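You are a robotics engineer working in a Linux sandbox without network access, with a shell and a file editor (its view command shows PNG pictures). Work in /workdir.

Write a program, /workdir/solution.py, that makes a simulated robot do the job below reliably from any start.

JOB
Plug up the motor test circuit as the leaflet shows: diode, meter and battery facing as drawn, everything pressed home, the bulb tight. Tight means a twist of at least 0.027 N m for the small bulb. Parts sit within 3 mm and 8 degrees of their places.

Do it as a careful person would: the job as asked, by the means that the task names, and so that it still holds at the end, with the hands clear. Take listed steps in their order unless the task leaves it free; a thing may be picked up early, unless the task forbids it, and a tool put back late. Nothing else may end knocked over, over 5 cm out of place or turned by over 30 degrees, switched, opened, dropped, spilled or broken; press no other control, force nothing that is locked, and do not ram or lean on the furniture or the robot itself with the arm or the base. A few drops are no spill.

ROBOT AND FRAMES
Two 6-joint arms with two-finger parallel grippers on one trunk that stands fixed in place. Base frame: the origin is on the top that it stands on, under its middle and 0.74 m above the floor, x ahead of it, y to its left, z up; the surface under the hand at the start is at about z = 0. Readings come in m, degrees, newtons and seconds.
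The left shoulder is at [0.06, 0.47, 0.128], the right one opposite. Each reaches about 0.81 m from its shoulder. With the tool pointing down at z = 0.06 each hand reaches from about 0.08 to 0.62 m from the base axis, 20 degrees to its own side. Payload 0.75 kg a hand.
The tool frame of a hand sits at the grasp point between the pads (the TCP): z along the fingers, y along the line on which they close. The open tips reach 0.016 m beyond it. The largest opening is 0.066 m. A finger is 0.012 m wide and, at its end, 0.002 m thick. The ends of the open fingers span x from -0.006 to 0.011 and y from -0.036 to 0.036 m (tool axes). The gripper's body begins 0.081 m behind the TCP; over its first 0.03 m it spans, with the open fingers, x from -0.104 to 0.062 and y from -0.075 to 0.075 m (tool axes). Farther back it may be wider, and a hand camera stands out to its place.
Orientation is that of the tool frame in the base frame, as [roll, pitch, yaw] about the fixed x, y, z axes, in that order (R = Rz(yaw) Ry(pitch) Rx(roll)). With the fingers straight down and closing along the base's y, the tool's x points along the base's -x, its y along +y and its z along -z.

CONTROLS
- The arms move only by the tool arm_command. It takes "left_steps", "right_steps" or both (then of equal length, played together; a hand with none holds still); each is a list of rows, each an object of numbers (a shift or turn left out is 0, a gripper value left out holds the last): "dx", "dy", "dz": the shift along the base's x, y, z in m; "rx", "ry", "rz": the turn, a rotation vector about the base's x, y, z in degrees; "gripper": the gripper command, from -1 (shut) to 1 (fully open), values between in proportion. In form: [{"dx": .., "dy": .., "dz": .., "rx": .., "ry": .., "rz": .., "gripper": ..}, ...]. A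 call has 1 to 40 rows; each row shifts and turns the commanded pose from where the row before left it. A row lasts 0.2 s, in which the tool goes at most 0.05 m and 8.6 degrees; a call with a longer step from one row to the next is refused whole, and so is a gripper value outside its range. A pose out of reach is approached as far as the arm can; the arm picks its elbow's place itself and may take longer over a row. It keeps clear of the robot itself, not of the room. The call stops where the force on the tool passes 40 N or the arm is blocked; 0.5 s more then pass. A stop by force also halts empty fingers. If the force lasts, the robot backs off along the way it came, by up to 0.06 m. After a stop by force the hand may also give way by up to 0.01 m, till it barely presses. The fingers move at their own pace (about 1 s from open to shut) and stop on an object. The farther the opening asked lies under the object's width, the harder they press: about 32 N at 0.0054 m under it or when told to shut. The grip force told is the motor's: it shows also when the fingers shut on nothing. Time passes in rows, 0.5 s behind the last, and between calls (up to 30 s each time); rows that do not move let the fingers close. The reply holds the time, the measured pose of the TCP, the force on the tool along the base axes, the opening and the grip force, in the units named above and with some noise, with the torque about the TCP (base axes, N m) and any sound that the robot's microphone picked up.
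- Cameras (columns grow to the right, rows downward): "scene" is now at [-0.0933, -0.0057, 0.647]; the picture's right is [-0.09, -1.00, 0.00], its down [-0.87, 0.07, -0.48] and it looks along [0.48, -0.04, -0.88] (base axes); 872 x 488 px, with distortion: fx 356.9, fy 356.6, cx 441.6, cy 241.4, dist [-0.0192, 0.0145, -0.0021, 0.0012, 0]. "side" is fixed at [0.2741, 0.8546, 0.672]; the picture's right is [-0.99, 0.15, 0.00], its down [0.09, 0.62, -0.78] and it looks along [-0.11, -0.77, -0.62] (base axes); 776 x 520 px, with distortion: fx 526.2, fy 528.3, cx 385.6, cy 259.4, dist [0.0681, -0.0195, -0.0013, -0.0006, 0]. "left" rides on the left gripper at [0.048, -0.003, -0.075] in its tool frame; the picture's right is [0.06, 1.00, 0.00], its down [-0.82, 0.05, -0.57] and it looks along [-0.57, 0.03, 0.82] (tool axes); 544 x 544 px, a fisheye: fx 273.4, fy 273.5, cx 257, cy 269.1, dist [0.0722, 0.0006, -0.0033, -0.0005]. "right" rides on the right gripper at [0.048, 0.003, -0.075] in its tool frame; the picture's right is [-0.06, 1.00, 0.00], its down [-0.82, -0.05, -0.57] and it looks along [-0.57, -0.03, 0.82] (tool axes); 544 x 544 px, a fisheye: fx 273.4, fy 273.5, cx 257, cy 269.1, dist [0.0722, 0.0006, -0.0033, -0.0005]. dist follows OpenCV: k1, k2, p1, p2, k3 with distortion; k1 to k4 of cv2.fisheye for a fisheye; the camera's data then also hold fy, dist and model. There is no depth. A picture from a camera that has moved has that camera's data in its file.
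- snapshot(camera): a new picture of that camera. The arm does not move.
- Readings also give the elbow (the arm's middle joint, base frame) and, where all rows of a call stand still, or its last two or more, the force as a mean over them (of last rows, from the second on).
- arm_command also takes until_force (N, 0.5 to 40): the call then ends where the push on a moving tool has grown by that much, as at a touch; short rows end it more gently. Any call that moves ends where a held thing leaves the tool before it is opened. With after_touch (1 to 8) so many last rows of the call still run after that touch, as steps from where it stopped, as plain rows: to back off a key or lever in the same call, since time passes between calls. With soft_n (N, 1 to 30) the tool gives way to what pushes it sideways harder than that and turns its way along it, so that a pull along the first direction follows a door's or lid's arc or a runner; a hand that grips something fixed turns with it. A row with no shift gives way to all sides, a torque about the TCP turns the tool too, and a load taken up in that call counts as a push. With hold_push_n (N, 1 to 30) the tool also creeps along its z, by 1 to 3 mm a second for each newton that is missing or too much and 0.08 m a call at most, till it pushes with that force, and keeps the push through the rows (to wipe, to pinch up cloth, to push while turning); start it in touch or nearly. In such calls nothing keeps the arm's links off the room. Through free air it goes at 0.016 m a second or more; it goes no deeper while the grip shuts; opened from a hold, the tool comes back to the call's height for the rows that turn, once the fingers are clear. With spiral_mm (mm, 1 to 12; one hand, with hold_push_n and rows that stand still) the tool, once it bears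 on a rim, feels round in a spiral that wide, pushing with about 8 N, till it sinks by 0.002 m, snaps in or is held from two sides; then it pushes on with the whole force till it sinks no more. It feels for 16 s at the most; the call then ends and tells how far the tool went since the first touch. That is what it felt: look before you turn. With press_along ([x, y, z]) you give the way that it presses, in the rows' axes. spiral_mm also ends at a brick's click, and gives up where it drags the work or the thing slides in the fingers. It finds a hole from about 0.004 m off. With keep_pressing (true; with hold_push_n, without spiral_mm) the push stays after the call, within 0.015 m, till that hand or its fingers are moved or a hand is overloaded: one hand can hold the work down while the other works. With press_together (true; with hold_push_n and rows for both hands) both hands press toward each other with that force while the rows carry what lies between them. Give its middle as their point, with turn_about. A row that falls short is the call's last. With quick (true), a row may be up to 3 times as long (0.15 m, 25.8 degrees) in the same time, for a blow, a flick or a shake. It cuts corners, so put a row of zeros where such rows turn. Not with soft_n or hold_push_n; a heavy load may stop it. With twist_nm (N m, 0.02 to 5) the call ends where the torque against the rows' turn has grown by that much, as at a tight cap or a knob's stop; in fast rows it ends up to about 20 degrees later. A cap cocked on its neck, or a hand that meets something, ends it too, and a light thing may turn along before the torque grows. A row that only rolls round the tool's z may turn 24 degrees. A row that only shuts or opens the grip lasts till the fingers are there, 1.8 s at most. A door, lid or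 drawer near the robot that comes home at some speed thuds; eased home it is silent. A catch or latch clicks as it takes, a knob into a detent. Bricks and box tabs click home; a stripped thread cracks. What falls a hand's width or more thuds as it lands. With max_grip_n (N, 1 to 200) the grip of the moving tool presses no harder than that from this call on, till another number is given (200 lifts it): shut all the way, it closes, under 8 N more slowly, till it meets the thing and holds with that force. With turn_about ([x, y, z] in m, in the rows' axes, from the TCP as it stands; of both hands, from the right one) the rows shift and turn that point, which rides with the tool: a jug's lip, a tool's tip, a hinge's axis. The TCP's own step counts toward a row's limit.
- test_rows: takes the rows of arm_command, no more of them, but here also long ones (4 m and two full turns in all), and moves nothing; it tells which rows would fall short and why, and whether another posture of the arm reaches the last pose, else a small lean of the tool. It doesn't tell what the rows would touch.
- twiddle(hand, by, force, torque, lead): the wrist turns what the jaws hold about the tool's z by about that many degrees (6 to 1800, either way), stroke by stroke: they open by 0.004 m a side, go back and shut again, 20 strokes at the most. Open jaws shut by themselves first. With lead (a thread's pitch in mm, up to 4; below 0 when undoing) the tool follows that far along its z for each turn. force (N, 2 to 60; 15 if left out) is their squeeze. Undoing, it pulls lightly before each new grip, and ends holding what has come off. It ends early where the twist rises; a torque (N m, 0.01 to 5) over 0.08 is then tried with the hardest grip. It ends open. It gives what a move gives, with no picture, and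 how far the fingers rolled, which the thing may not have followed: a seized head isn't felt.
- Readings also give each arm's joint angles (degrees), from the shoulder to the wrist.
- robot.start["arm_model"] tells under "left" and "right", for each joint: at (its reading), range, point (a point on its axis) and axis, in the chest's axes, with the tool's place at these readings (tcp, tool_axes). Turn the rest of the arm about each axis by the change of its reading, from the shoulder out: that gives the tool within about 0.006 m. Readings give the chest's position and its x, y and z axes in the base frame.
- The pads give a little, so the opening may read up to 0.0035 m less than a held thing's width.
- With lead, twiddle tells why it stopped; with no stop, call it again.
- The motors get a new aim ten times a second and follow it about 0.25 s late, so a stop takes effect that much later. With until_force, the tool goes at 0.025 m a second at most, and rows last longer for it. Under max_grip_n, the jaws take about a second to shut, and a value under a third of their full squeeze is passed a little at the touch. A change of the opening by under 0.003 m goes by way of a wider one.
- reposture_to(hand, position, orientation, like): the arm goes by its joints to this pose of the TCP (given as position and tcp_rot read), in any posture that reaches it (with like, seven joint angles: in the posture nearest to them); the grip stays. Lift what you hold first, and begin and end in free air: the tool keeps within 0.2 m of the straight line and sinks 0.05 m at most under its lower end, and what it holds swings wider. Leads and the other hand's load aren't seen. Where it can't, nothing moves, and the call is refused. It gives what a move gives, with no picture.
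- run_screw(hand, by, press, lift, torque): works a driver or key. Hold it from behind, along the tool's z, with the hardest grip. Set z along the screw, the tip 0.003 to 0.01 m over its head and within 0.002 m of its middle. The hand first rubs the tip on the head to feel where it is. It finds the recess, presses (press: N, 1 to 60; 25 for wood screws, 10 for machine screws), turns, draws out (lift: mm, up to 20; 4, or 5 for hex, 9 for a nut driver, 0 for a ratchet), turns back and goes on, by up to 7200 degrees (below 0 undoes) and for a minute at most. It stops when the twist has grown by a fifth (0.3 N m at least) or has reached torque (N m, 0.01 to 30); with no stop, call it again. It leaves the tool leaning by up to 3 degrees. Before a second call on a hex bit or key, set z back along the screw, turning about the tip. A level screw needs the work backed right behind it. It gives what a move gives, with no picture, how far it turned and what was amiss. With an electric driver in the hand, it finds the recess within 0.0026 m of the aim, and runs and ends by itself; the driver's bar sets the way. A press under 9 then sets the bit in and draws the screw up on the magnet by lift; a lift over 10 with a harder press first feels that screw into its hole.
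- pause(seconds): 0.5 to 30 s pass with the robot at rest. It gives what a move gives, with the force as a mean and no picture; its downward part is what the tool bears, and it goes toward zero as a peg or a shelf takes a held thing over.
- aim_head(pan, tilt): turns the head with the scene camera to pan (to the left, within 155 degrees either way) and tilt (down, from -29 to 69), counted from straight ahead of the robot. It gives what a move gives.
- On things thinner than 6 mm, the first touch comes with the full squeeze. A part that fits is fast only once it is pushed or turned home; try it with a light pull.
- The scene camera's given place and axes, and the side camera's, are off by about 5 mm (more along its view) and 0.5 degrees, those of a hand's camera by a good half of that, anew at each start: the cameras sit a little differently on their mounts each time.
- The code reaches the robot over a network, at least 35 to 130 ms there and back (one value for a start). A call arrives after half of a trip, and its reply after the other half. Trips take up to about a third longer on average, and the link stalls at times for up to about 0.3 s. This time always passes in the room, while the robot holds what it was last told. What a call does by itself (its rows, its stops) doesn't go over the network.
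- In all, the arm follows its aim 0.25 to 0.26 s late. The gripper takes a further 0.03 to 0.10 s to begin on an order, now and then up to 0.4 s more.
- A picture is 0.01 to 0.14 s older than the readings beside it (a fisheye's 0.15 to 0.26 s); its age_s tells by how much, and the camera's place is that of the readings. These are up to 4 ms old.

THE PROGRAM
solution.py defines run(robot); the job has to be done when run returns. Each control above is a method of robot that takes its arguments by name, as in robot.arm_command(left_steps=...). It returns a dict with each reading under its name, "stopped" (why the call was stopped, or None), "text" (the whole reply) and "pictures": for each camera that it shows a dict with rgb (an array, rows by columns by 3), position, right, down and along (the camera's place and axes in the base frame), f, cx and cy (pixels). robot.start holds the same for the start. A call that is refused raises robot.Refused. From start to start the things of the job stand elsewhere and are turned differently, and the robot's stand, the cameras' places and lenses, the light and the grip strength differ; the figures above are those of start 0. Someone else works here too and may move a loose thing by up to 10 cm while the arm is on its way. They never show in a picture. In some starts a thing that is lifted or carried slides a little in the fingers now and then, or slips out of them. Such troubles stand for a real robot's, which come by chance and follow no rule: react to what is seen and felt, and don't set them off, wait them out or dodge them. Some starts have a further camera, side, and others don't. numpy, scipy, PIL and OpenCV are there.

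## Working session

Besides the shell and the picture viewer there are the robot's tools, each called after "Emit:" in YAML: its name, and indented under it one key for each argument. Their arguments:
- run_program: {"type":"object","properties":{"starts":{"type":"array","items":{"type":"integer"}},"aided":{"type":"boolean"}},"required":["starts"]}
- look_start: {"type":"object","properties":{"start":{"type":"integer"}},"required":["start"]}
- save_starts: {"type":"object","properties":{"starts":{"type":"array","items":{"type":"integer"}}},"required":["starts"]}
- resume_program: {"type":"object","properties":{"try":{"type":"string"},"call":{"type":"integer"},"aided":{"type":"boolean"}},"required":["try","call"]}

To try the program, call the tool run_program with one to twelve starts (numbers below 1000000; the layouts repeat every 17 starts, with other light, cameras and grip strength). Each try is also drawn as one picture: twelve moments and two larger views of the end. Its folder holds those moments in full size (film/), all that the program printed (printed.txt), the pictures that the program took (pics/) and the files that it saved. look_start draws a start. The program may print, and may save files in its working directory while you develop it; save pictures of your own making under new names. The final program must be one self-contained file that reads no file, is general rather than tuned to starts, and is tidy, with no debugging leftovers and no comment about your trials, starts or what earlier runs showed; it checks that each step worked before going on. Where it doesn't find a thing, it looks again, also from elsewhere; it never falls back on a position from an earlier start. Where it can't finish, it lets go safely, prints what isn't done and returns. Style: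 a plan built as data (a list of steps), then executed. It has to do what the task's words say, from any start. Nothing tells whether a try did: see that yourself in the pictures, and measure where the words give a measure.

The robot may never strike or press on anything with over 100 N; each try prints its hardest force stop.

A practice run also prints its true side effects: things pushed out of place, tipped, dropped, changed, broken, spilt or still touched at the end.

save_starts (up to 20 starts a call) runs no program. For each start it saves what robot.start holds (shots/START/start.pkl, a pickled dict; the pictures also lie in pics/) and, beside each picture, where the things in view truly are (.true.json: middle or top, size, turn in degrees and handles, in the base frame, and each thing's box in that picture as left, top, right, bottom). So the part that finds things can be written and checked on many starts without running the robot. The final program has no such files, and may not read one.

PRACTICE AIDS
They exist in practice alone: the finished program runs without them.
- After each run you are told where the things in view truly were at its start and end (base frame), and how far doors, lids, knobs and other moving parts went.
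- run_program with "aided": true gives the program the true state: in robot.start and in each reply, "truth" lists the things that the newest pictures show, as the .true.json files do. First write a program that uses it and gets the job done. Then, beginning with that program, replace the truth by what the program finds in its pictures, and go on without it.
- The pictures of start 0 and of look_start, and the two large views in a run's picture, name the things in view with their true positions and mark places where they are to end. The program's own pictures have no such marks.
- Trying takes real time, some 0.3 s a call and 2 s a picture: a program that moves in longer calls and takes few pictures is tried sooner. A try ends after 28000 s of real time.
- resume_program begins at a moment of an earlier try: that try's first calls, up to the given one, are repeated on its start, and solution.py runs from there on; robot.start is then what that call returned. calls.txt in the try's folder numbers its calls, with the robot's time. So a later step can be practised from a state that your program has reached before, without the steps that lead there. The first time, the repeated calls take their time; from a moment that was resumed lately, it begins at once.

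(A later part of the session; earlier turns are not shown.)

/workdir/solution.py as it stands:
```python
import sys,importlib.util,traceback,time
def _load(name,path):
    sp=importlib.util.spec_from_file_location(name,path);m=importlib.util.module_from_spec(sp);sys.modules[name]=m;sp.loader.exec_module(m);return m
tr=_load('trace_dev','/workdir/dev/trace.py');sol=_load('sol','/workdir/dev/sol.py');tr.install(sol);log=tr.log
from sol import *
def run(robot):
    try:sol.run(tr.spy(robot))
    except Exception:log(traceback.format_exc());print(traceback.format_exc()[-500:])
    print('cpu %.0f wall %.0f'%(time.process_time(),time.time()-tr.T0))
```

```bash
cd /workdir/dev; cat src/80_job*; cat trace.py; cat evplan.py; cat dbg.py; cat build.py
```

```text
# ---------------------------------------------------------------- handling

HALF_TURN = about(Z, np.pi)


def differ(a, b, most_shift, most_turn):
    return distance(a, b) > most_shift or angle(a, b) > most_turn


class Worker:
    """Picks up parts, passes them from hand to hand and sets them in their places."""

    def __init__(self, rig, scout):
        self.rig, self.scout, self.space = rig, scout, scout.space
        self.astray, self.setbacks = None, 0

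    @property
    def holder(self):
        return next((arm for arm in self.rig.arms if arm.load), None)

    def carry_out(self, step):
        """Tries a step until it has worked; the planning shies from each pose that it went wrong at."""
        for arm in self.rig.arms:
            arm.mishaps.clear()
        for self.setbacks in range(ATTEMPTS):
            try:
                return step.action(self, step)
            except Setback as setback:
                print(f"{step.kind.name}: {setback}")
                arm, tool = self.space.errand
                arm.mishaps.append(tool)
                self.take_stock()
        raise Setback(f"the {step.kind.name} could not be dealt with")

    def take_stock(self):
        """Notes a part that has slipped out of the fingers."""
        arm = self.holder
        if arm and arm.opening < 0.5 * arm.grasp.width:
            self.astray, arm.load = (arm.load.kind, arm.tool[:3, 3]), None

    @contextmanager
    def reaching(self, arm):
        """Takes the hand back to where it is now if anything goes wrong, with open fingers unless it has a load."""
        tool, opening = arm.tool, arm.opening
        try:
            yield
        except Setback:
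            self.take_stock()
            if not arm.load:
                self.rig.spread(arm, max(opening, arm.opening + 6 * MM))
            self.rig.glide(arm, tool)
            raise

    def sight_board(self, arm, slack):
        """A view by this hand, put right by the landmarks in it; and the pose that turns bench poses into the arm's own."""
        view = self.rig.look(arm, slack)
        if view.eye[2] < 0.25:
            view, _, _ = registered(view, (3 * MM, 1.5 * MM), 2 * WOBBLE)
        return view, arm.tool @ arm.eye @ inverse(view.camera)

    # ------------------------------------------------------------ taking

    def fetch(self, step, ends):
        """Picks up a part for the step; gives the rest of its route."""
        near = step.seats[0, :3, 3]
        if self.astray:
            (kind, near), self.astray = self.astray, None
            self.scout.find(kind, len(self.space.lying(kind)) + 1, near)
        self.scout.find(step.kind, 1, None)
        parts = sorted(self.space.lying(step.kind), key=lambda part: np.linalg.norm(part.core - near))
        if not parts:
            raise Setback("it is not to be found")
        for part in parts:
            _, route = cheapest_route(part.kind, self.rig.arms, self.starts(part), ends, self.space.skyline())
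            if route:
                self.pick(part, route[0])
                return route[1:]
        self.make_room(parts[0])
        raise Setback("there was no way to its place from where it lay")

    def starts(self, part):
        return bench_holds(self.rig.arms, grasps_of(part.kind), [part.place], self.space.obstacles([part]))

    def make_room(self, wanted):
        """Moves the part, or else a neighbour that is in the way of the fingers, to where both arms can get at it."""
        for part in sorted(self.space.loose, key=lambda part: np.linalg.norm(part.core - wanted.core)):
            starts = self.starts(part) if np.linalg.norm(part.core - wanted.core) < 0.07 else None
            if starts:
                self.pick(part, starts[0])
                self.measure_load(starts[0].arm, self.rig.look(starts[0].arm, 0.15 * MM))
                return self.lay_down(starts[0].arm, part.place @ inverse(starts[0].arm.load.place))
        self.space.loose.remove(wanted)
        self.astray = wanted.kind, wanted.core

    def pick(self, part, hold):
        arm, rig = hold.arm, self.rig
        self.space.travel(arm, hold.tool @ shift(-45 * MM * Z))
        rig.spread(arm, hold.opening)
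        self.space.loose.remove(part)
        self.astray = part.kind, part.core
        view = rig.look(arm, 0.2 * MM)
        firm = firmness(np.eye(4), (3, 3, 0.7), (1, 1, 3))
        fit = refit(part.kind, [view], part.place, firm)
        if not believable(fit, -25) or differ(fit.place, part.place, 4 * MM, 8 * DEG):
            self.scout.duds.append(part.core)
            raise Setback("it is not where it was")
        for earlier in part.views:
            earlier.slack = 1.2 * MM
        part.place = hold.place = refit(part.kind, [*part.views, view], part.place, firm).place
        with self.reaching(arm):
            rig.approach(arm, hold.tool, hold.tool[:3, 2])
            self.shut_on(arm, hold.grasp, part)
        self.astray = None
        rig.glide(arm, shift(45 * MM * Z) @ arm.tool, 10 * MM)

    def shut_on(self, arm, grasp, part):
        """Shuts the fingers on a part whose pose is known, and takes it as the load if it is between them."""
        self.rig.shut(arm, part.kind.squeeze)
        if not grasp.width - 4.5 * MM < arm.opening < grasp.width + 2.5 * MM:
            raise Setback("the fingers missed it")
        place = inverse(arm.tool) @ part.place
        across = place[:3, :3] @ grasp.tool[:3, 1]
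        contact = apply(place, grasp.contact)
        place = shift(contact * [1, 0, 1]) @ pose(turn(np.cross(across, Y))) @ shift(-contact) @ place
        arm.load, arm.grasp = Part(part.kind, place, sureness=part.sureness, anchor=place), grasp

    def measure_load(self, arm, view):
        """Measures how the part lies in the hand and which way it faces; tells whether it is made out there."""
        load, tool = arm.load, view.camera @ inverse(arm.eye)
        firm = firmness(tool, (1.5, 1, 1.5), (1.5, 0.7, 1.5))
        fit = refit(load.kind, [view], tool @ load.anchor, firm)
        slid = search_slid(load.kind, view, tool, tool @ load.anchor)
        if slid.merit > fit.merit + 65:
            fit, load.anchor = slid, inverse(tool) @ slid.place
        if load.kind.symmetry == 1:
            other = refit(load.kind, [view], fit.place @ HALF_TURN, firm)
            load.sureness += fit.score - other.score
            if load.sureness < 0:
                fit, load.anchor, load.sureness = other, inverse(tool) @ other.place, -load.sureness
        made_out = believable(fit, -25) and abs(arm.opening - arm.grasp.width) < 4.5 * MM
        if made_out:
            load.place = inverse(tool) @ fit.place
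        return made_out

    def lay_down(self, arm, attitude=DOWN):
        """Lays what the hand holds on a free spot, with the tool leaning as in the given pose."""
        self.take_stock()
        if arm.load:
            tool, floor = self.space.free_spot(arm, attitude)
            self.space.travel(arm, tool)
            drop = apply(arm.tool @ arm.load.place, arm.load.kind.body.corners)[:, 2].min() - floor
            self.rig.glide(arm, shift((12 * MM - min(drop, 80 * MM)) * Z) @ arm.tool)
            self.rig.bear_down(arm, 2)
            self.astray = arm.load.kind, arm.tool[:3, 3]
            self.let_go(arm, arm.opening + 12 * MM)

    def let_go(self, arm, opening, back=55 * MM):
        arm.load = None
        self.rig.spread(arm, opening)
        self.rig.glide(arm, arm.tool @ shift(-back * Z))

    # ------------------------------------------------------------ carrying

    def set_in(self, step):
        """Sees to it that a part sits in the step's place and, if it is one that snaps in, that it is home."""
        if self.holder and self.setbacks % 4 == 0:
            self.lay_down(self.holder)
        if not self.seated_for(step):
            self.bring(step)
        if step.kind in SHOULDERS and not self.seated_for(step).home:
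            self.press_home(step)

    def bring(self, step):
        """Fetches a part, takes it along its route and sets it in place; plans anew whenever it has slid."""
        ends = step.holds(self.rig.arms, grasps_of(step.kind), self.space)
        route = None if self.holder else self.fetch(step, ends)
        for _ in range(12):
            arm = self.holder
            view, bias = self.sight_board(arm, 0.15 * MM)
            if not self.measure_load(arm, view):
                self.lay_down(arm)
                raise Setback("it is not in the hand as it was")
            if not route or differ(inverse(arm.load.place), arm.grasp.tool, 3 * MM, 6 * DEG):
                route = self.route_onward(arm, step, ends)
            lift = step.stroke + 22 * MM if len(route) == 1 else 0
            tool = shift(lift * Z) @ route[0].place @ inverse(arm.load.place)
            if differ(arm.tool, tool, 20 * MM, 8 * DEG):
                self.space.travel(arm, tool)
            elif len(route) > 1:
                self.pass_over(arm, route.pop(0), view)
            else:
                return self.insert(step, route[0], bias)
        raise Setback("it does not stay put in the fingers")

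    def route_onward(self, arm, step, ends):
        """The cheapest route for the part as it now lies in the hand; lays it down if there is none."""
        tool = inverse(arm.load.place)
        arm.grasp = Grasp(tool, arm.grasp.width, apply(tool @ inverse(arm.grasp.tool), arm.grasp.contact))
        start = Hold(arm, arm.grasp, arm.tool @ arm.load.place)
        direct = step.holds([arm], [arm.grasp], self.space) if arm.load.kind is step.kind else []
        for hold in direct:
            hold.cost += 0.1 * np.abs(arm.joints_for(hold.tool) - arm.q).max()
        route = arm.load.kind is step.kind and cheapest_route(step.kind, self.rig.arms, [start], direct + ends, self.space.skyline())[1]
        if not route:
            self.lay_down(arm)
            raise Setback("no way to its place from this grasp")
        return route[1:]

    def pass_over(self, giver, hold, own):
        """Hands the part over, with the view of it that the giver has just taken."""
        taker, rig, load = hold.arm, self.rig, giver.load
        self.space.travel(taker, giver.tool @ load.place @ hold.grasp.tool @ shift(-55 * MM * Z))
        rig.spread(taker, hold.opening)
        own.slack = 2 * MM
        place = own.camera @ inverse(giver.eye) @ load.place
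        with self.reaching(taker):
            for stages, within in (((25 * MM,), 4 * MM), ((10 * MM, 3 * MM, 0), 1.1 * MM)):
                fit = search_offered(load.kind, own, rig.look(taker, 0.2 * MM), place)
                if not believable(fit, -25):
                    raise Setback(f"the {taker.hand} camera does not see it")
                goal = fit.place @ hold.grasp.tool
                rig.approach(taker, goal, goal[:3, 2], stages, within)
            self.shut_on(taker, hold.grasp, Part(load.kind, fit.place, sureness=load.sureness))
        self.let_go(giver, giver.grasp.width + 2 * PASS_GAPE, 70 * MM)

    # ------------------------------------------------------------ setting in place

    def insert(self, step, hold, bias):
        """Feels the held part into its place, lets it go and checks it."""
        arm, rig, snaps = hold.arm, self.rig, self.rig.snaps
        load, seat = arm.load, bias @ hold.place
        with self.reaching(arm):
            rig.approach(arm, shift((step.stroke + 2 * MM) * Z) @ seat @ inverse(load.place), -Z)
            rig.bear_down(arm, step.push, [{"dx": 0}], spiral_mm=min(3 + self.setbacks, 5))
            if rig.snaps == snaps:
                self.measure_load(arm, rig.look(arm, 0.15 * MM))
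                off = inverse(seat) @ arm.tool @ load.place
                if off[2, 3] > step.stroke - 3.5 * MM or np.hypot(*off[:2, 3]) > 7 * MM or off[2, 2] < np.cos(18 * DEG):
                    raise Setback("it did not go in")
        part = Part(step.kind, hold.place, sureness=load.sureness, home=rig.snaps > snaps)
        self.astray = part.kind, part.core
        self.let_go(arm, hold.opening)
        self.check_seat(part, self.sight_board(arm, 0.3 * MM)[0])

    def check_seat(self, part, view):
        """Notes the part as seated if this view, or else two more, show it in its place and facing the right way."""
        if part in self.space.seated:
            self.space.seated.remove(part)
        self.astray = part.kind, part.core
        firm = firmness(part.place, (1, 1, 3), (3, 3, 3))
        for views in (lambda: [view], lambda: self.scout.close_views(part.core)):
            views = views()
            fit = refit(part.kind, views, part.place, firm)
            lead = fit.score - refit(part.kind, views, fit.place @ HALF_TURN, firm).score if part.kind.symmetry == 1 else 0
            if believable(fit) and lead + min(part.sureness, 20) >= 0 and not differ(fit.place, part.place, 6 * MM, 10 * DEG):
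                self.space.seated.append(part)
                self.astray = None
                return
        raise Setback("it does not sit in its place")

    def seated_for(self, step):
        return next((part for part in self.space.seated
                     if part.kind is step.kind and distance(part.place, step.seats[0]) < 8 * MM), None)

    def press_home(self, step):
        """Presses a seated part down with the fingertips; harder and harder while it has not snapped home."""
        part, rig = self.seated_for(step), self.rig
        holds = bench_holds(rig.arms, presses_of(part.kind), [part.place], self.space.obstacles([part])) if part else []
        if not holds:
            raise Setback("it cannot be pressed")
        arm, tool = holds[0].arm, holds[0].tool
        self.space.travel(arm, shift(45 * MM * Z) @ tool)
        rig.spread(arm, holds[0].grasp.width)
        for push in (22, 27, 30):
            snaps, (_, bias) = rig.snaps, self.sight_board(arm, 0.3 * MM)
            with self.reaching(arm):
                rig.approach(arm, shift(7 * MM * Z) @ bias @ tool, -Z, within=2 * MM)
                rig.bear_down(arm, push)
            rig.glide(arm, shift(55 * MM * Z) @ arm.tool)
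            part.home |= rig.snaps > snaps
            if part.home:
                return
        self.check_seat(part, self.sight_board(arm, 0.3 * MM)[0])

    def screw_tight(self, step):
        """Turns a seated bulb in long strokes until the twist has stopped one, and at once the next from a fresh grip."""
        if not self.seated_for(step):
            self.set_in(next(earlier for earlier in PLAN if earlier.kind is step.kind))
        part, rig = self.seated_for(step), self.rig
        tool = shift(step.seats[0, :3, 3] + (TIP[2] + 2 * MM) * Z) @ DOWN
        arm = min(rig.arms, key=lambda arm: arm.strain(tool))
        tool = arm.tool_at(np.r_[arm.joints_for(tool)[:5], -arm.side * FULL_ROLL])
        width = np.ptp(part.kind.body.corners[:, 0])
        stopped_before = False
        for _ in range(8):
            self.space.travel(arm, shift(40 * MM * Z) @ tool)
            rig.spread(arm, width + 13 * MM)
            view, bias = self.sight_board(arm, 0.3 * MM)
            self.check_seat(part, view)
            with self.reaching(arm):
                rig.approach(arm, bias @ tool, -Z, (22 * MM, 10 * MM, 3 * MM, 0), 3.5 * MM)
                rig.shut(arm, part.kind.squeeze)
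                turned, stopped = rig.wind(arm, step.twist)
            held = abs(arm.opening - width) < 3.5 * MM
            self.let_go(arm, width + 13 * MM, 40 * MM)
            if held and stopped and stopped_before and turned < 60 * DEG:
                return
            stopped_before = stopped
        raise Setback("it does not get tight")


"""Dev instrumentation: logs calls and fits of a built solution module."""
import os;os.environ['OPENBLAS_NUM_THREADS']='1'
import time,pickle,functools,traceback,sys
import numpy as np,cv2
cv2.setNumThreads(1)
np.set_printoptions(suppress=True,linewidth=220,precision=1)
S={'t':0,'n':0,'img':0,'robot':None,'truth':{}}
def log(*a):
    with open('trace.txt','a') as f:print('%3d %5.1f'%(S['n'],S['t']),*a,file=f)
def slim(m,v):
    import copy;w=copy.copy(v);w.rgb=cv2.imencode('.png',v.rgb)[1];return w
def draw(m,kind,place,view,n=260):
    c=m.apply(place,kind.body.middle);p=m.Patch(view,c,kind.body.radius-8e-3);im=(255*np.clip(p.light**.4545*.85,0,1)**.75).astype(np.uint8);f=n/im.shape[0];im=cv2.resize(im,(n,n),interpolation=cv2.INTER_CUBIC)
    o=m.Outline(kind.body,place,p,np.zeros(2),4)
    if len(o.points):
        for (u,v),r in zip((o.start+.5)*f-.5,o.rim):
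            if 0<=u<n-1 and 0<=v<n-1:im[int(round(v)),int(round(u))]=(255,0,255) if r else(0,255,255)
    return im
def err(m,a,b,frame=None):
    R=np.eye(3) if frame is None else frame[:3,:3].T
    return '%s %s'%(R@(a-b)[:3,3]*1000,np.degrees(R@m.turn_vector(a@m.inverse(b))))
def show(m,tag,kind,place,views,text=''):
    S['img']+=1;ims=[draw(m,kind,place,v) for v in views];cv2.putText(ims[0],'%d %s %s'%(S['img'],tag,text),(2,12),0,.42,(255,0,0))
    os.makedirs('f',exist_ok=True);cv2.imwrite('f/%03d.jpg'%S['img'],np.hstack(ims)[:,:,::-1]);return S['img']
T0=time.time()
def checkpoint(m,w,step):
    os.makedirs('c',exist_ok=True);K=m.KINDS.index
    d=dict(n=S['n'],step=m.PLAN.index(step),stand=w.scout.stand,arms=[{k:v for k,v in a.__dict__.items() if k not in('load','grasp')} for a in w.rig.arms],
           loose=[(K(p.kind),p.place,[slim(m,v) for v in p.views]) for p in w.space.loose],seated=[(K(p.kind),p.place) for p in w.space.seated])
    pickle.dump(d,open('c/%03d.pkl'%S['n'],'wb'))
def restore(m,robot,path):
    d=pickle.load(open(path,'rb'));rig=object.__new__(m.Rig);rig.robot=robot;rig.snaps=0;rig.arms=[]
    for a in d['arms']:x=object.__new__(m.Arm);x.__dict__.update(a,load=None,grasp=None,mishaps=[]);rig.arms.append(x)
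    sc=object.__new__(m.Scout);sc.rig,sc.stand,sc.duds,sc.survey=rig,d['stand'],[],None;sc.space=m.Space(rig,sc.stand)
    for a in rig.arms:a.read(robot.start)
    for k,p,V in d['loose']:
        for v in V:v.rgb=cv2.imdecode(v.rgb,1)
        sc.space.loose.append(m.Part(m.KINDS[k],p,V))
    sc.space.seated=[m.Part(m.KINDS[k],p,home=True) for k,p in d['seated']];S['n']=d['n'];return m.Worker(rig,sc),d['step']
def spy(robot):
    class R:
        start=robot.start;Refused=robot.Refused
        def __getattr__(s,n):return getattr(robot,n)
        def snapshot(s,**k):
            r=robot.snapshot(**k);S['truth']=r.get('truth') or [];return r
    return R()
def board():
    T=S['truth'];B=[t for t in T if 'board' in t['name']]
    if B:
        c=np.array(B[0]['centre']);log(' TRUTH board',B[0]['centre'],B[0]['yaw'],*['%s(%d,%d z%d t%d y%d)'%(t['name'].replace(' plug','').split()[-1],*np.round((np.array(t['centre'])-c)[:2]*1000),round(t['foot_top_z'][0]*1000),t['tilt'],t['yaw']) for t in T if t is not B[0] and np.all(np.abs(np.array(t['centre'])-c)[:2]<[.09,.15])])
def install(m):
    def wrap(owner,name):
        def deco(g):
            f=getattr(owner,name);setattr(owner,name,functools.wraps(f)(lambda *a,**k:g(f,*a,**k)))
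        return deco
    @wrap(m.Rig,'call')
    def _(f,self,control,**k):
        r=f(self,control,**k);S['t']=r['time'];S['n']+=1;S['reply']=r
        with open('calls.pkl','ab') as g:pickle.dump((control,k,{a:b for a,b in r.items() if a not in('pictures','text','arm_model')}),g)
        extra=[l for l in r['text'].split('\n') if not l.startswith(('left_','right_','time','chest','head','truth')) and 'allow a turn' not in l and 'stops so far' not in l and l.strip()];extra=[e.replace('it sank and bears again, or is held from two sides','sank').replace('tool went since the first touch','went') for e in extra]
        if extra or r['stopped']:log('   !',control,[e[:200] for e in extra])
        return r
    @wrap(m.Rig,'look')
    def _(f,self,arm,*a,**k):
        v=f(self,arm,*a,**k);S['n']+=1;S['view']=v;return v
    @wrap(m.Scout,'head_view')
    def _(f,*a,**k):
        v=f(*a,**k);S['n']+=1;return v
    @wrap(m.Rig,'follow')
    def _(f,self,arm,c):
        f(self,arm,c);log('  follow',arm.hand,len(c),'q',np.degrees(arm.q).round(),'err',err(m,arm.tool,arm.tool_at(c[-1])))
    @wrap(m.Rig,'glide')
    def _(f,self,arm,g,*a,**k):
        d=m.distance(arm.tool,g);f(self,arm,g,*a,**k);log('  glide',arm.hand,'%.0f'%(d*1000),'err',err(m,arm.tool,g),'dq',np.round(np.degrees(arm.q-arm.joints_for(g)),2).tolist())
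    @wrap(m.Rig,'bear_down')
    def _(f,self,arm,push,*a,**k):
        T=arm.tool;n=self.snaps;r=f(self,arm,push,*a,**k);log('  bear',arm.hand,push,k,'snap' if self.snaps>n else '-','went',err(m,arm.tool,T),'open %.1f'%(arm.opening*1000),'part z %.1f'%(1000*(arm.tool@arm.load.place)[2,3]) if arm.load else 'tool %s'%(arm.tool[:3,3]*1000));return r
    @wrap(m.Rig,'wind')
    def _(f,self,arm,*a,**k):
        r=f(self,arm,*a,**k);log('  wind %.0f'%np.degrees(r[0]),r[1],'Tz',S['reply'][arm.hand+'_wrist_torque'][2]);return r
    for nm in('spread','shut'):
        @wrap(m.Rig,nm)
        def _(f,self,arm,o,nm=nm):
            T={x:x.tool for x in self.arms};f(self,arm,o);log('  '+nm,arm.hand,'%.1f -> %.1f'%(o*(1000 if o<1 else 1),arm.opening*1000),'moved',*[(x.tool-T[x])[:3,3]*1000 for x in self.arms])
    def keep(name,o):
        os.makedirs('d',exist_ok=True);pickle.dump(o,open('d/%03d_%s.pkl'%(S['img'],name),'wb'))
    @wrap(m.Search,'best')
    def _(f,self):
        kind,views,point=self.kind,[p.view for p in self.patches],self.point
        t=time.process_time();b=f(self);i=show(m,'search',kind,b.place,views,'%d %.2f'%(max(b.score,-999),b.share))
        log(' search #%d'%i,kind.name,'at',m.apply(b.place,kind.core)*1000,'tilt %.0f'%np.degrees(np.arccos(np.clip(b.place[2,2],-1,1))),'score %.0f share %.2f'%(b.score,b.share),'cpu %.1f'%(time.process_time()-t))
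        keep('search',(kind.name,[slim(m,v) for v in views],point,b.place));return b
    @wrap(m,'refit')
    def _(f,kind,views,place,firm,*a,**k):
        b=f(kind,views,place,firm,*a,**k)
        if S.get('quiet'):return b
        i=show(m,'refit',kind,b.place,views,'%d %.2f'%(max(b.score,-999),b.share))
        log(' refit #%d'%i,kind.name,'moved',err(m,b.place@m.shift(kind.core),place@m.shift(kind.core)),'score %.0f share %.2f'%(b.score,b.share))
        keep('refit',(kind.name,[slim(m,v) for v in views],place,firm,b.place));return b
    @wrap(m,'search_offered')
    def _(f,kind,own,view,place):
        S['quiet']=1;b=f(kind,own,view,place);S['quiet']=0;i=show(m,'offer',kind,b.place,[view],'%d %.2f'%(max(b.score,-999),b.share))
        log(' offered #%d'%i,kind.name,'moved',err(m,b.place@m.shift(kind.core),place@m.shift(kind.core)),'score %.0f share %.2f'%(b.score,b.share))
        keep('offer',(kind.name,[slim(m,v) for v in(own,view)],place,b.place));return b
    @wrap(m,'search_slid')
    def _(f,kind,view,tool,place):
        b=f(kind,view,tool,place);S['slid']=b;return b
    @wrap(m.Worker,'measure_load')
    def _(f,self,arm,view):
        L=arm.load;kind=L.kind;tool=view.camera@m.inverse(arm.eye);A=tool@L.anchor;old=L.anchor;S['quiet']=1;r=f(self,arm,view);S['quiet']=0;P=tool@L.place;s=S['slid'];C=m.shift(kind.core)
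        h=m.fit_edges(kind,[m.Patch(view,m.apply(P,kind.core),kind.reach)],P,m.FINE[1:],(P,m.LOOSE*1e4))
        i=show(m,'grip',kind,P,[view],'%d %.2f'%(max(h.score,-999),h.share))
        log(' inhand #%d'%i,kind.name,r,'SLID' if L.anchor is not old else '','moved(tool)',err(m,P@C,A@C,tool),'score %.0f share %.2f'%(h.score,h.share),'alt',err(m,s.place@C,A@C,tool),'%+.0f'%(s.merit-h.merit),'sure %.0f'%L.sureness)
        keep('grip',(kind.name,[slim(m,view)],tool,A,P));return r
    @wrap(m.Survey,'leads')
    def _(f,self,kind,*a,**k):
        t=time.process_time();r=f(self,kind,*a,**k);log(' leads',kind.name,len(r),*['(%.0f,%.0f):%.0f'%(p[0]*1000,p[1]*1000,s) for p,s in sorted(r,key=lambda x:-x[1])[:6]],'cpu %.1f'%(time.process_time()-t));return r
    @wrap(m.Worker,'carry_out')
    def _(f,self,step):
        log('=====',step.action.__name__,step.kind.name,step.row,step.column,'cpu %.0f wall %.0f'%(time.process_time(),time.time()-T0));checkpoint(m,self,step);f(self,step);board()
    @wrap(m,'cheapest_route')
    def _(f,kind,arms,a,b,*x,**k):
        c,route=f(kind,arms,a,b,*x,**k)
        log(' route',kind.name,len(a),len(b),'cost %.1f'%c,' '.join('%s/w%d/l%d/c%.1f+%.1f/g%.1f'%(h.arm.hand[0],h.grasp.width*1000+.5,np.degrees(np.arccos(-h.tool[2,2]*.99999)),h.grasp.cost,h.cost,h.gape*1000) for h in route or []));return c,route
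    @wrap(m,'registered')
    def _(f,view,*a,**k):
        r=f(view,*a,**k);c=r[1].mean(0) if len(r[1]) else np.zeros(3);log('  registered',len(r[1]),(m.apply(r[0].camera@m.inverse(view.camera),c)-c)*1000);return r
    old=m.Setback.__init__
    def init(self,*a):
        old(self,*a);log('SETBACK',*a);S['setbacks']=S.get('setbacks',0)+1
        if S['setbacks']>S.get('most',12) or S['t']>S.get('until',1900):S['most']=S['until']=1e9;raise RuntimeError('dev abort')
    m.Setback.__init__=init
from dbg import *
from multiprocessing import Pool
FITS=pickle.load(open('/workdir/data/fits.pkl','rb'))
NAME={k.name:k for k in KIND.values()}
def one(k):
    rig,sp=setup(k);sp.loose=[Part(NAME[f['name']],squared_up(NAME[f['name']],f['place'])) for f in FITS if f['k']==k];out=[]
    for step in PLAN:
        kind=step.kind;P=sp.lying(kind)
        if P:
            p=min(P,key=lambda p:abs(p.core[1]-step.seats[0,1,3]));t0=time.process_time();G=grasps_of(kind);t1=time.process_time()
            a=bench_holds(rig.arms,G,[p.place],sp.obstacles([p]));b=step.holds(rig.arms,G,sp);t2=time.process_time()
            c,route=cheapest_route(kind,rig.arms,a,b,sp.skyline());t3=time.process_time()
            s='%2d %-13s a%4d b%4d tilt%4d cost %.1f t %.1f %.1f %.1f '%(k,kind.name,len(a),len(b),np.degrees(np.arccos(np.clip(p.place[2,2],-1,1))),c,t1-t0,t2-t1,t3-t2)
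            if route:s+=' '.join('%s/w%d/l%d/c%.1f+%.1f'%(h.arm.hand[0],h.grasp.width*1000+.5,np.degrees(np.arccos(-h.tool[2,2]*.99999)),h.grasp.cost,h.cost) for h in route)
            else:s+=str(p.core*1000)
            out.append(s);sp.loose.remove(p)
        sp.seated.append(Part(kind,step.seats[0]))
    return out
if __name__=='__main__':
    for o in Pool(2).imap(one,eval(sys.argv[1])):print('\n'.join(o))
from ds import *
class R:pass
def setup(k):
    st=pickle.load(open(f'/workdir/shots/{k}/start.pkl','rb'));O=pickle.load(open(f'/workdir/data/s{k}.pkl','rb'))[0]['O']
    r=R();r.start=st;rig=Rig(r);stand=shift([-O[0,3],-O[1,3],0])
    for a in rig.arms:a.base=stand;a.q=a.aim=a.joints_for(parking(a))
    return rig,Space(rig,stand)
if __name__=='__main__':
  for k in(0,1):
    rig,sp=setup(k)
    for arm in rig.arms:
      for (i,j) in((0,0),(0,3),(1,1),(2,0),(2,3)):
        for yaw in(0,90):
            T=shift(SOCKETS[i,j]+.06*Z)@about(Z,arm.side*yaw*DEG)@DOWN
            if not np.isfinite(arm.strain(T)):continue
            q=arm.joints_for(T);busy=joined([hand_solid(.03).at(shift(-d*Z)@T) for d in(0,.02,.04)]+[LIMB.at(arm.base@arm.links(q)[1])]);t=time.process_time()
            w=rig.other(arm);W=sp.watchpoint(w,SOCKETS[i,j]+.015*Z,busy)
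            print(k,arm.hand,i,j,yaw,None if W is None else((W@w.eye)[:3,3]-SOCKETS[i,j],W[:3,2],W[:3,0]),'%.2f'%(time.process_time()-t))
import glob,sys
src=''.join(open(f).read() for f in sorted(glob.glob('/workdir/dev/src/*.py'))).rstrip()+'\n'
open('/workdir/dev/sol.py','w').write(src)
if len(sys.argv)>1:open('/workdir/solution.py','w').write(src)
```

```bash
cd /workdir/dev; cat src/40_vision*
```

```text
# ---------------------------------------------------------------- pictures

# Means of log(red / green), log(blue / green) and log(brightness / the board's), then the
# spreads in saturation, in hue and in brightness.
COLOURS = {
    "black": ((0.015, -0.01, -1.14), (0.08, 0.025, 0.23)),
    "white": ((0.005, -0.01, -0.03), (0.05, 0.02, 0.27)),
    "steel": ((0.005, -0.01, -0.45), (0.1, 0.04, 0.36)),
    "brass": ((0.12, -0.33, -0.52), (0.08, 0.03, 0.36)),
    "cream": ((0.03, -0.12, -0.17), (0.04, 0.018, 0.26)),
    "blue": ((-0.3, 0.36, -0.85), (0.16, 0.04, 0.26)),
    "purple": ((0.21, 0.42, -0.8), (0.13, 0.04, 0.3)),
    "green": ((-0.44, -0.33, -0.75), (0.15, 0.06, 0.24)),
    "lime": ((-0.55, -0.46, -0.58), (0.11, 0.035, 0.22)),
    "teal": ((-0.47, 0.0, -0.65), (0.16, 0.05, 0.24)),
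    "yellow": ((0.18, -0.82, -0.58), (0.18, 0.04, 0.25)),
    "red": ((0.68, -0.06, -0.96), (0.18, 0.06, 0.3)),
    "orange": ((0.54, -0.39, -0.6), (0.13, 0.04, 0.24)),
    "label": ((0.49, -0.38, -0.54), (0.28, 0.07, 0.3)),
}


def tones(rgb):
    red, green, blue = np.log(np.moveaxis(rgb, -1, 0) + 0.07)
    return np.stack([red - green, blue - green, np.log(rgb.mean(-1) + 0.07)], -1)


def density(tone, colour):
    mean, spread = (np.float32(v) for v in COLOURS[colour])
    c, s = unit(mean[:2])
    squares = np.sum(((tone - mean) @ np.float32([[c, -s, 0], [s, c, 0], [0, 0, 1]]) / spread) ** 2, -1)
    return (1 + squares / 8) ** -5.5 / (14 * spread.prod())


def commonness(tone, around):
    """How common each pixel's colour is among the pixels around."""
    low, step, count = np.array([-1.1, -1.3, -2.2]), np.array([0.04, 0.04, 0.06]), 56
    cells = np.clip((tone - low) / step, 0, count - 1).astype(int) @ [count * count, count, 1]
    tally = np.bincount(cells[around], minlength=count ** 3).reshape((count,) * 3).astype(np.float32)
    return np.float32(gaussian_filter(tally, 0.7).ravel()[cells] / max(around.sum(), 1) / step.prod() + 0.3)


def colour_odds(tone, usual, colour):
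    return np.float32(np.minimum(np.log(density(tone, colour) / usual + 0.05), 3))


def sample(image, places):
    """The image's values at these (column, row) places."""
    rows = np.float32(places).reshape(len(places), -1, 2)
    return cv2.remap(image, rows, None, cv2.INTER_LINEAR).reshape(places.shape[:-1] + image.shape[2:])


class View:
    """A picture, the pose of its camera and the solids that may be in the way of it."""

    def __init__(self, picture, camera, white, blockers=(), slack=0.7 * MM):
        self.rgb, self.camera, self.white = picture["rgb"], camera, np.float32(white)
        self.blockers, self.slack = blockers, slack
        self.focus = np.array([picture["f"], picture.get("fy", picture["f"])])
        self.centre = np.array([picture["cx"], picture["cy"]])
        self.bend = np.r_[picture.get("dist", ()), np.zeros(5)]
        self.fisheye = picture.get("model") == "fisheye"

    @property
    def eye(self):
        return self.camera[:3, 3]

    def pixels(self, points, camera=None):
        x, y, z = np.moveaxis(apply(inverse(self.camera if camera is None else camera), points), -1, 0)
        k = self.bend
        if self.fisheye:
            radius = np.maximum(np.hypot(x, y), 1e-9)
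            off = np.arctan2(radius, z)
            gain = off * np.polyval([k[3], k[2], k[1], k[0], 1], off * off) / radius
            u, v = x * gain, y * gain
        else:
            x, y = x / np.maximum(z, 1e-3), y / np.maximum(z, 1e-3)
            square = x * x + y * y
            gain = np.polyval([k[4], k[1], k[0], 1], square)
            u = x * gain + 2 * k[2] * x * y + k[3] * (square + 2 * x * x)
            v = y * gain + 2 * k[3] * x * y + k[2] * (square + 2 * y * y)
        return np.stack([u, v], -1) * self.focus + self.centre

    def shows(self, points, margin=1.0 * MM):
        """Whether the points lie in the picture with nothing known in front of them."""
        pixels = self.pixels(points)
        free = np.all((pixels > 3) & (pixels < np.array(self.rgb.shape[1::-1]) - 4), -1)
        free &= unit(points - self.eye) @ self.camera[:3, 2] > np.cos((53 if self.fisheye else 60) * DEG)
        for solid in self.blockers:
            free &= solid.hits(self.eye, points, margin).min(-1) > 1
        return free

    def colours(self, points):
        """The colours seen at a grid of points, the board's white being 1."""
        return cv2.remap(self.rgb, self.pixels(points).astype(np.float32), None, cv2.INTER_CUBIC) / self.white

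    def grid_shows(self, points, stride, margin=2 * MM):
        free = self.shows(points[stride // 2::stride, stride // 2::stride], margin).astype(np.uint8)
        return cv2.resize(free, points.shape[1::-1], interpolation=cv2.INTER_NEAREST) > 0


def placed(view, camera):
    other = copy.copy(view)
    other.camera = camera
    other.blockers = [solid.at(camera @ inverse(view.camera)) for solid in view.blockers]
    return other


class Patch:
    """The part of a view round a point, as a plain camera aimed at that point would show it."""
    PITCH = 0.33 * MM

    def __init__(self, view, point, radius):
        self.view = view
        self.frame = pose(axes_from(point - view.eye, view.camera[:3, 1]), view.eye)
        depth = np.linalg.norm(point - view.eye)
        self.focus = depth / self.PITCH
        self.half = int((radius + 22 * MM) / self.PITCH)
        steps = np.arange(-self.half, self.half + 1) * self.PITCH
        across, down = np.meshgrid(steps, steps)
        points = apply(self.frame, np.stack([across, down, np.full_like(down, depth)], -1))
        rgb = view.colours(points)
        self.light = cv2.GaussianBlur(rgb ** 2.2, (0, 0), 0.7)
        self.free = view.grid_shows(points, 5)
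        self.tone = tones(cv2.GaussianBlur(rgb, (0, 0), 1.0))
        self.usual = commonness(self.tone, self.free & (np.hypot(across, down) > radius + 3 * MM))
        self.known = {}

    def odds(self, colour):
        """For each pixel, the log odds that it shows this colour and not the surroundings."""
        if colour not in self.known:
            self.known[colour] = colour_odds(self.tone, self.usual, colour) * self.free
        return self.known[colour]

    @cached_property
    def edge_odds(self):
        """For eight directions, one image under the other: the log odds of an edge near each pixel."""
        light = cv2.GaussianBlur(self.light, (0, 0), 0.8)
        gx, gy = (cv2.Sobel(light, cv2.CV_32F, *order, scale=0.25) for order in ((1, 0), (0, 1)))
        slope = np.sqrt(np.sum(gx * gx + gy * gy, -1))
        way = 0.5 * np.arctan2(2 * np.sum(gx * gy, -1), np.sum(gx * gx - gy * gy, -1))
        here = np.indices(slope.shape)[::-1].transpose(1, 2, 0)
        step = np.stack([np.cos(way), np.sin(way)], -1)
        peak = (slope >= sample(slope, here + step)) & (slope > sample(slope, here - step))
        contrast = slope / (2.6 * light.mean(-1) + 0.05)
        strength = peak * contrast ** 2 / (contrast ** 2 + 0.1 ** 2)
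        near = [cv2.GaussianBlur(np.float32(strength * np.cos(way - k * np.pi / 8) ** 12), (0, 0), 2.6) for k in range(8)]
        return np.vstack([np.log(0.3 + 5 * np.minimum(6.5 * n, 1)) * self.free for n in near])

    def blobs(self, kind):
        """For each pixel, how much of the part's chief colours lies round it."""
        odds = np.maximum.reduce([self.odds(colour) for colour in kind.chief_colours])
        return cv2.GaussianBlur(np.clip(odds, -1, 2), (0, 0), kind.girth / 3 / self.PITCH)

    def pixels(self, local):
        return local[..., :2] * (float(self.focus) / local[..., 2:]) + self.half


# ---------------------------------------------------------------- measuring a part

def quick_scores(body, patches, rotations, places, moves=np.zeros((1, 3)), edges=True, stride=1):
    """How well the body agrees with the pictures, for many poses and many shifts of each."""
    points, _, piece, _ = (a[::stride] for a in body.skin)
    colours = body.colours[piece]
    scores = np.zeros((len(rotations), len(moves)), np.float32)
    for patch in patches:
        toward = np.einsum("nji,nj->ni", rotations, patch.view.eye - places) - body.middle
        sight = np.argmax(toward @ SIGHTS.T, 1)
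        local = inverse(patch.frame)
        turned, origins = np.float32(local[:3, :3] @ rotations).transpose(0, 2, 1), np.float32(apply(local, places))
        slides = np.float32(patch.pixels(origins.mean(0) + moves @ local[:3, :3].T) - patch.pixels(origins.mean(0)))
        pixels = patch.pixels(np.float32(points) @ turned + origins[:, None])
        areas = 0.06 * stride * body.exposure[sight, ::stride]
        layers = [(patch.odds(c), pixels[:, colours == c], areas[:, colours == c]) for c in set(colours)]
        if edges:
            sketch = body.sketches[sight]
            pixels = patch.pixels(sketch[..., :3] @ turned + origins[:, None])
            out = sketch[..., 3:6] @ turned
            pixels[..., 1] += np.round(np.arctan2(out[..., 1], out[..., 0]) * 8 / np.pi) % 8 * len(patch.free)
            layers.append((patch.edge_odds, pixels, sketch[..., 6]))
        for image, pixels, weights in layers:
            for i, slide in enumerate(slides):
                scores[:, i] += np.einsum("ij,ij->i", sample(image, pixels + slide), weights)
    return scores / len(patches)


class Outline:
    """The edges that a body in a given pose shows in a patch, and the edges found near them."""

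    def __init__(self, body, place, patch, offset, reach):
        self.patch = patch
        outline = body.outline(apply(inverse(place), patch.view.eye))
        shown = patch.view.shows(apply(place, outline[0]))
        self.points, out, self.rim, self.length, self.colour = (a[shown] for a in outline)
        if shown.any():
            self.search(place, out, offset, reach)

    def search(self, place, out, offset, reach):
        patch = self.patch
        local = inverse(patch.frame) @ place
        self.start = patch.pixels(apply(local, self.points)) + offset
        along = patch.pixels(apply(local, self.points + 0.3 * MM * out)) + offset - self.start
        self.normal = unit(along)
        steps = np.arange(-reach - 2, reach + 3)
        lines = self.start[:, None] + steps[:, None] * self.normal[:, None]
        side = self.normal[:, None, ::-1] * [1, -1]
        light = sum(sample(patch.light, lines + k * side) for k in (-1.5, 0, 1.5)) / 3
        slope = np.linalg.norm(light[:, 2:] - light[:, :-2], axis=-1)
        before, here, after = slope[:, :-2], slope[:, 1:-1], slope[:, 2:]
        peak = (here >= before) & (here > after)
        self.places = steps[2:-2] + peak * (before - after) / np.minimum(2 * (before - 2 * here + after), -1e-9)
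        contrast = here / (2.6 * light[:, 2:-2].mean(-1) + 0.05)
        self.strength = peak * contrast ** 2 / (contrast ** 2 + np.where(self.rim, 0.12, 0.08)[:, None] ** 2)
        for colour in set(self.colour):
            these = self.colour == colour
            chance = 1 / (1 + np.exp(-sample(patch.odds(colour), lines[these])))
            inside, outside = chance[:, :-4], chance[:, 4:]
            fitting = np.where(self.rim[these, None], (0.15 + inside) * (1.3 - outside), inside * outside)
            self.strength[these] *= np.minimum(fitting, 1) if colour not in ("steel", "label") else 0.3 + 0.5 * fitting

    def misses(self, place, offset):
        """How far each edge found lies from the body's edge, in pixels, and the body's points."""
        seen = apply(inverse(self.patch.frame) @ place, self.points)
        now = np.sum((self.patch.pixels(seen) + offset - self.start) * self.normal, 1)
        return self.places - now[:, None], seen

    def pull(self, place, offset, blur, pivot):
        """Rows of the least squares problem in a shift and a turn about the pivot."""
        misses, seen = self.misses(place, offset)
        weights = self.strength * np.exp(-0.5 * (misses / blur) ** 2)
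        total = weights.sum(1)
        target = (weights * misses).sum(1) / (total + 1e-9)
        gradient = np.c_[self.normal, -np.sum(self.normal * seen[:, :2], 1) / seen[:, 2]]
        gradient = (gradient * self.patch.focus / seen[:, 2:]) @ self.patch.frame[:3, :3].T
        rows = np.c_[gradient, np.cross(apply(place, self.points) - pivot, gradient), self.normal]
        return rows, target, total / (total + 0.15) * self.length * np.where(self.rim, 1, 0.5) / (blur ** 2 * 2)

    def support(self, place, offset):
        """The log odds that these edges are there, and the share of the outline that was found."""
        misses, _ = self.misses(place, offset)
        found = np.max(self.strength * np.exp(-0.5 * (misses / 1.3) ** 2), 1)
        floor = np.where(self.rim & ~np.isin(self.colour, ("steel", "label")), 0.25, 0.6)
        rim = self.length * self.rim
        return self.length @ np.log(floor + 5 * found), rim @ np.minimum(found / 0.3, 1), rim.sum()


@dataclass
class Fit:
    """A pose, the log odds of it by the pictures, and the share of the outline that they show there."""
    place: np.ndarray
    score: float = -np.inf
    share: float = 0.0

    @property
    def merit(self):
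        return self.score + 250 * self.share


LOOSE = np.diag(np.r_[[1 / (8 * MM)] * 3, [1 / (25 * DEG)] * 3] ** 2)
COARSE = ((14, (6, 5, 4)), (9, (3.5, 3, 2.2)))
FINE = ((6, (2.2, 1.8, 1.4)), (4, (1.2, 1.0, 1.0)))


def fit_edges(kind, patches, place, stages=COARSE + FINE, belief=None):
    """Draws a pose onto the edges in the pictures.  A belief is a pose and its firmness."""
    body = kind.body
    expected, firmness = belief or (place, LOOSE)
    offsets = np.zeros((len(patches), 2))
    size = 6 + offsets.size
    outlines = []
    for reach, blurs in stages:
        outlines = [(i, Outline(body, place, patch, offsets[i], reach)) for i, patch in enumerate(patches)]
        outlines = [(i, outline) for i, outline in outlines if len(outline.points)]
        for blur in blurs:
            pivot = apply(place, kind.core)
            error = np.r_[apply(expected, kind.core) - pivot, turn_vector(expected @ inverse(place))]
            normal, right = np.zeros((size, size)), np.zeros(size)
            normal[:6, :6], right[:6] = firmness, firmness @ error
            for i, patch in enumerate(patches):
                own = [6 + 2 * i, 7 + 2 * i]
                normal[own, own] = (Patch.PITCH / patch.view.slack) ** 2
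                right[own] = -normal[own, own] * offsets[i]
            for i, outline in outlines:
                rows, target, weight = outline.pull(place, offsets[i], blur, pivot)
                own = np.r_[:6, 6 + 2 * i, 7 + 2 * i]
                normal[np.ix_(own, own)] += rows.T * weight @ rows
                right[own] += rows.T * weight @ target
            step = np.linalg.solve(normal, right)
            place = shift(pivot) @ nudge(step[:6]) @ shift(-pivot) @ place
            offsets += step[6:].reshape(-1, 2)
    if not outlines:
        return Fit(place)
    odds, found, length = np.sum([outline.support(place, offsets[i]) for i, outline in outlines], 0)
    strain = sum(np.sum((o * Patch.PITCH / p.view.slack) ** 2) for o, p in zip(offsets, patches))
    colours = quick_scores(body, patches, place[None, :3, :3], place[None, :3, 3], edges=False)[0, 0]
    return Fit(place, (odds - 2 * strain) / len(patches) + colours, found / max(length, 1))


def alike(kind, a, b, limit):
    """Whether two rotations differ by less than the limit, but for the part's symmetry."""
    if not kind.symmetry:
        return a[:3, 2] @ b[:3, 2] > np.cos(limit)
    return any(angle(a, b[:3, :3] @ turn(2 * np.pi * i / kind.symmetry * Z)) < limit for i in range(kind.symmetry))


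def floors_near(ground, point):
    """The heights of the surfaces that a part near this point may lie on."""
    spots = point * [1, 1, 0] + lattice([-0.015, 0, 0.015], [-0.015, 0, 0.015], [0])
    return {round(1 - ground.hits(spot + Z, spot[None]).min(), 3) for spot in spots}


def best_shifts(kind, patches, rotations, places, moves):
    scores = quick_scores(kind.body, patches, rotations, places, moves, stride=3)
    return rotations, places + moves[scores.argmax(1)], scores.max(1)


def distinct(kind, rotations, places, scores, count):
    starts = []
    for i in np.argsort(-scores):
        if not any(alike(kind, rotations[i], start, 24 * DEG) for start in starts):
            starts.append(pose(rotations[i], places[i]))
        if len(starts) == count:
            break
    return starts


def firmness(frame, shifts, turns):
    """The firmness of a belief with these spreads, in mm and degrees, along the axes of a frame."""
    axes = np.kron(np.eye(2), frame[:3, :3])
    return axes @ np.diag(1 / np.r_[np.multiply(shifts, MM), np.multiply(turns, DEG)] ** 2) @ axes.T


class Search:
    """The search for the pose of a part that lies on the ground near a point, in any attitude."""

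    def __init__(self, kind, views, point, ground):
        self.kind, self.point, self.ground = kind, point, ground.near(point, 0.08)
        self.patches = [Patch(view, point, kind.reach) for view in views]

    def resting_poses(self, steps):
        """For each way in which the part can lie flat: its rotation, best place and score."""
        kind, found = self.kind, []
        lowest = np.min(kind.body.corners @ kind.resting[:, 2].T, 0)
        for floor in floors_near(self.ground, self.point):
            places = np.c_[self.point[:2] - (kind.resting @ kind.core)[:, :2], floor - lowest]
            found.append(best_shifts(kind, self.patches, kind.resting, places, lattice(steps, steps, [0])))
        return [np.concatenate(column) for column in zip(*found)]

    def leaning_poses(self, steps):
        """The same for the likeliest of all other attitudes, round the spot that has most of the part's colour."""
        kind, points = self.kind, self.point + lattice(steps, steps, steps)
        colour = sum(sample(p.blobs(kind), p.pixels(apply(inverse(p.frame), points))) for p in self.patches)
        blob = points[np.argmax(colour - 100 * (self.ground.gaps(points) < 3 * MM))]
        rotations, places = kind.attitudes, blob - kind.attitudes @ kind.core
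        for keep, step in ((500, 3.5 * MM), (150, 2.5 * MM), (None, 1.2 * MM)):
            moves = step * (lattice(*[[-1, 0, 1]] * 3) if len(rotations) < 600 else np.r_[np.eye(3), -np.eye(3), [0 * Z]])
            rotations, places, scores = best_shifts(kind, self.patches, rotations, places, moves)
            best = np.argsort(-scores)[:keep]
            rotations, places, scores = rotations[best], places[best], scores[best]
        return rotations, places, scores

    def grounded_score(self, fit):
        """The score of a fit, less a penalty if the part would sink into the ground or float above it."""
        gap = self.ground.gaps(apply(fit.place, self.kind.body.cloud)).min()
        return fit.score - min(1.2 * max(abs(gap) / MM - 2, 0) ** 2, 60)

    def settled(self, fit):
        """The fit with the part flat on the ground, if the pictures allow that."""
        kind, ups = self.kind, self.kind.resting[:, 2]
        rolls = not kind.symmetry and abs(fit.place[2, 2]) < 0.3
        up = unit(fit.place[2, :3] * [1, 1, 0]) if rolls else ups[np.argmax(ups @ fit.place[2, :3])]
        core = apply(fit.place, kind.core)
        flat = shift(core) @ pose(turn(np.cross(fit.place[:3, :3] @ up, Z))) @ shift(-core) @ fit.place
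        gap = min((apply(flat, kind.body.corners)[:, 2].min() - floor for floor in floors_near(self.ground, core)), key=abs)
        if up @ fit.place[2, :3] < np.cos(14 * DEG) or abs(gap) > 7 * MM:
            return fit
        flat = shift(-gap * Z) @ flat
        level = fit_edges(kind, self.patches, flat, COARSE[1:] + FINE, (flat, firmness(np.eye(4), (8, 8, 0.25), (0.3, 0.3, 25))))
        level.score += 20
        return max(fit, level, key=lambda f: f.score)

    def best(self):
        kind, steps = self.kind, np.arange(-12, 13, 2) * MM
        starts = distinct(kind, *self.resting_poses(steps), 6) + distinct(kind, *self.leaning_poses(steps), 6)
        fits = [fit_edges(kind, self.patches, start, COARSE[1:] + FINE) for start in starts]
        first = max(fits, key=self.grounded_score).place @ shift(kind.core)
        quarters = [about(axis, k * 90 * DEG) for axis in np.eye(3) for k in (1, 2, 3)]
        fits += [fit_edges(kind, self.patches, first @ quarter @ shift(-kind.core)) for quarter in quarters
                 if not alike(kind, np.eye(4), quarter, DEG)]
        best = max(map(self.settled, sorted(fits, key=self.grounded_score)[-6:]), key=self.grounded_score)
        return Fit(best.place, self.grounded_score(best), best.share)


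def refit(kind, views, place, firm):
    """The fit of a part that is believed, so firmly, to be in this pose."""
    patches = [Patch(view, apply(place, kind.core), kind.reach) for view in views]
    return fit_edges(kind, patches, place, belief=(place, firm))


def search_slid(kind, view, tool, place):
    """The best fit of a held part, supposing that it has slid and turned between the fingers since it had this pose."""
    patches = [Patch(view, apply(place, kind.core), kind.reach + 8 * MM)]
    pivot = tool @ shift(TIP - 6 * MM * Z)
    poses = pivot @ about(Y, np.arange(-60, 61, 6) * DEG) @ inverse(pivot) @ place
    steps = np.arange(-12, 13, 2) * MM
    found = best_shifts(kind, patches, poses[:, :3, :3], poses[:, :3, 3], lattice(steps, [0], steps) @ tool[:3, :3].T)
    firm = firmness(tool, (3, 1, 3), (2, 8, 2))
    return max((fit_edges(kind, patches, start, belief=(start, firm)) for start in [place, *distinct(kind, *found, 2)]),
               key=lambda fit: fit.merit)


def search_offered(kind, own, view, place):
    """The fit of a part that the other hand's own view shows in this pose; the arms may be some millimetres at odds."""
    patch = Patch(view, apply(place, kind.core), kind.reach)
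    steps = np.arange(-10, 11) * MM
    moves = lattice(steps, steps, [0]) @ patch.frame[:3, :3].T
    best = moves[quick_scores(kind.body, [patch], place[None, :3, :3], place[None, :3, 3], moves).argmax()]
    firm = firmness(place, [2.5] * 3, [1] * 3)
    return max((refit(kind, [placed(own, move @ own.camera), view], move @ place, firm) for move in shift([0 * Z, best])),
               key=lambda fit: fit.merit)
```

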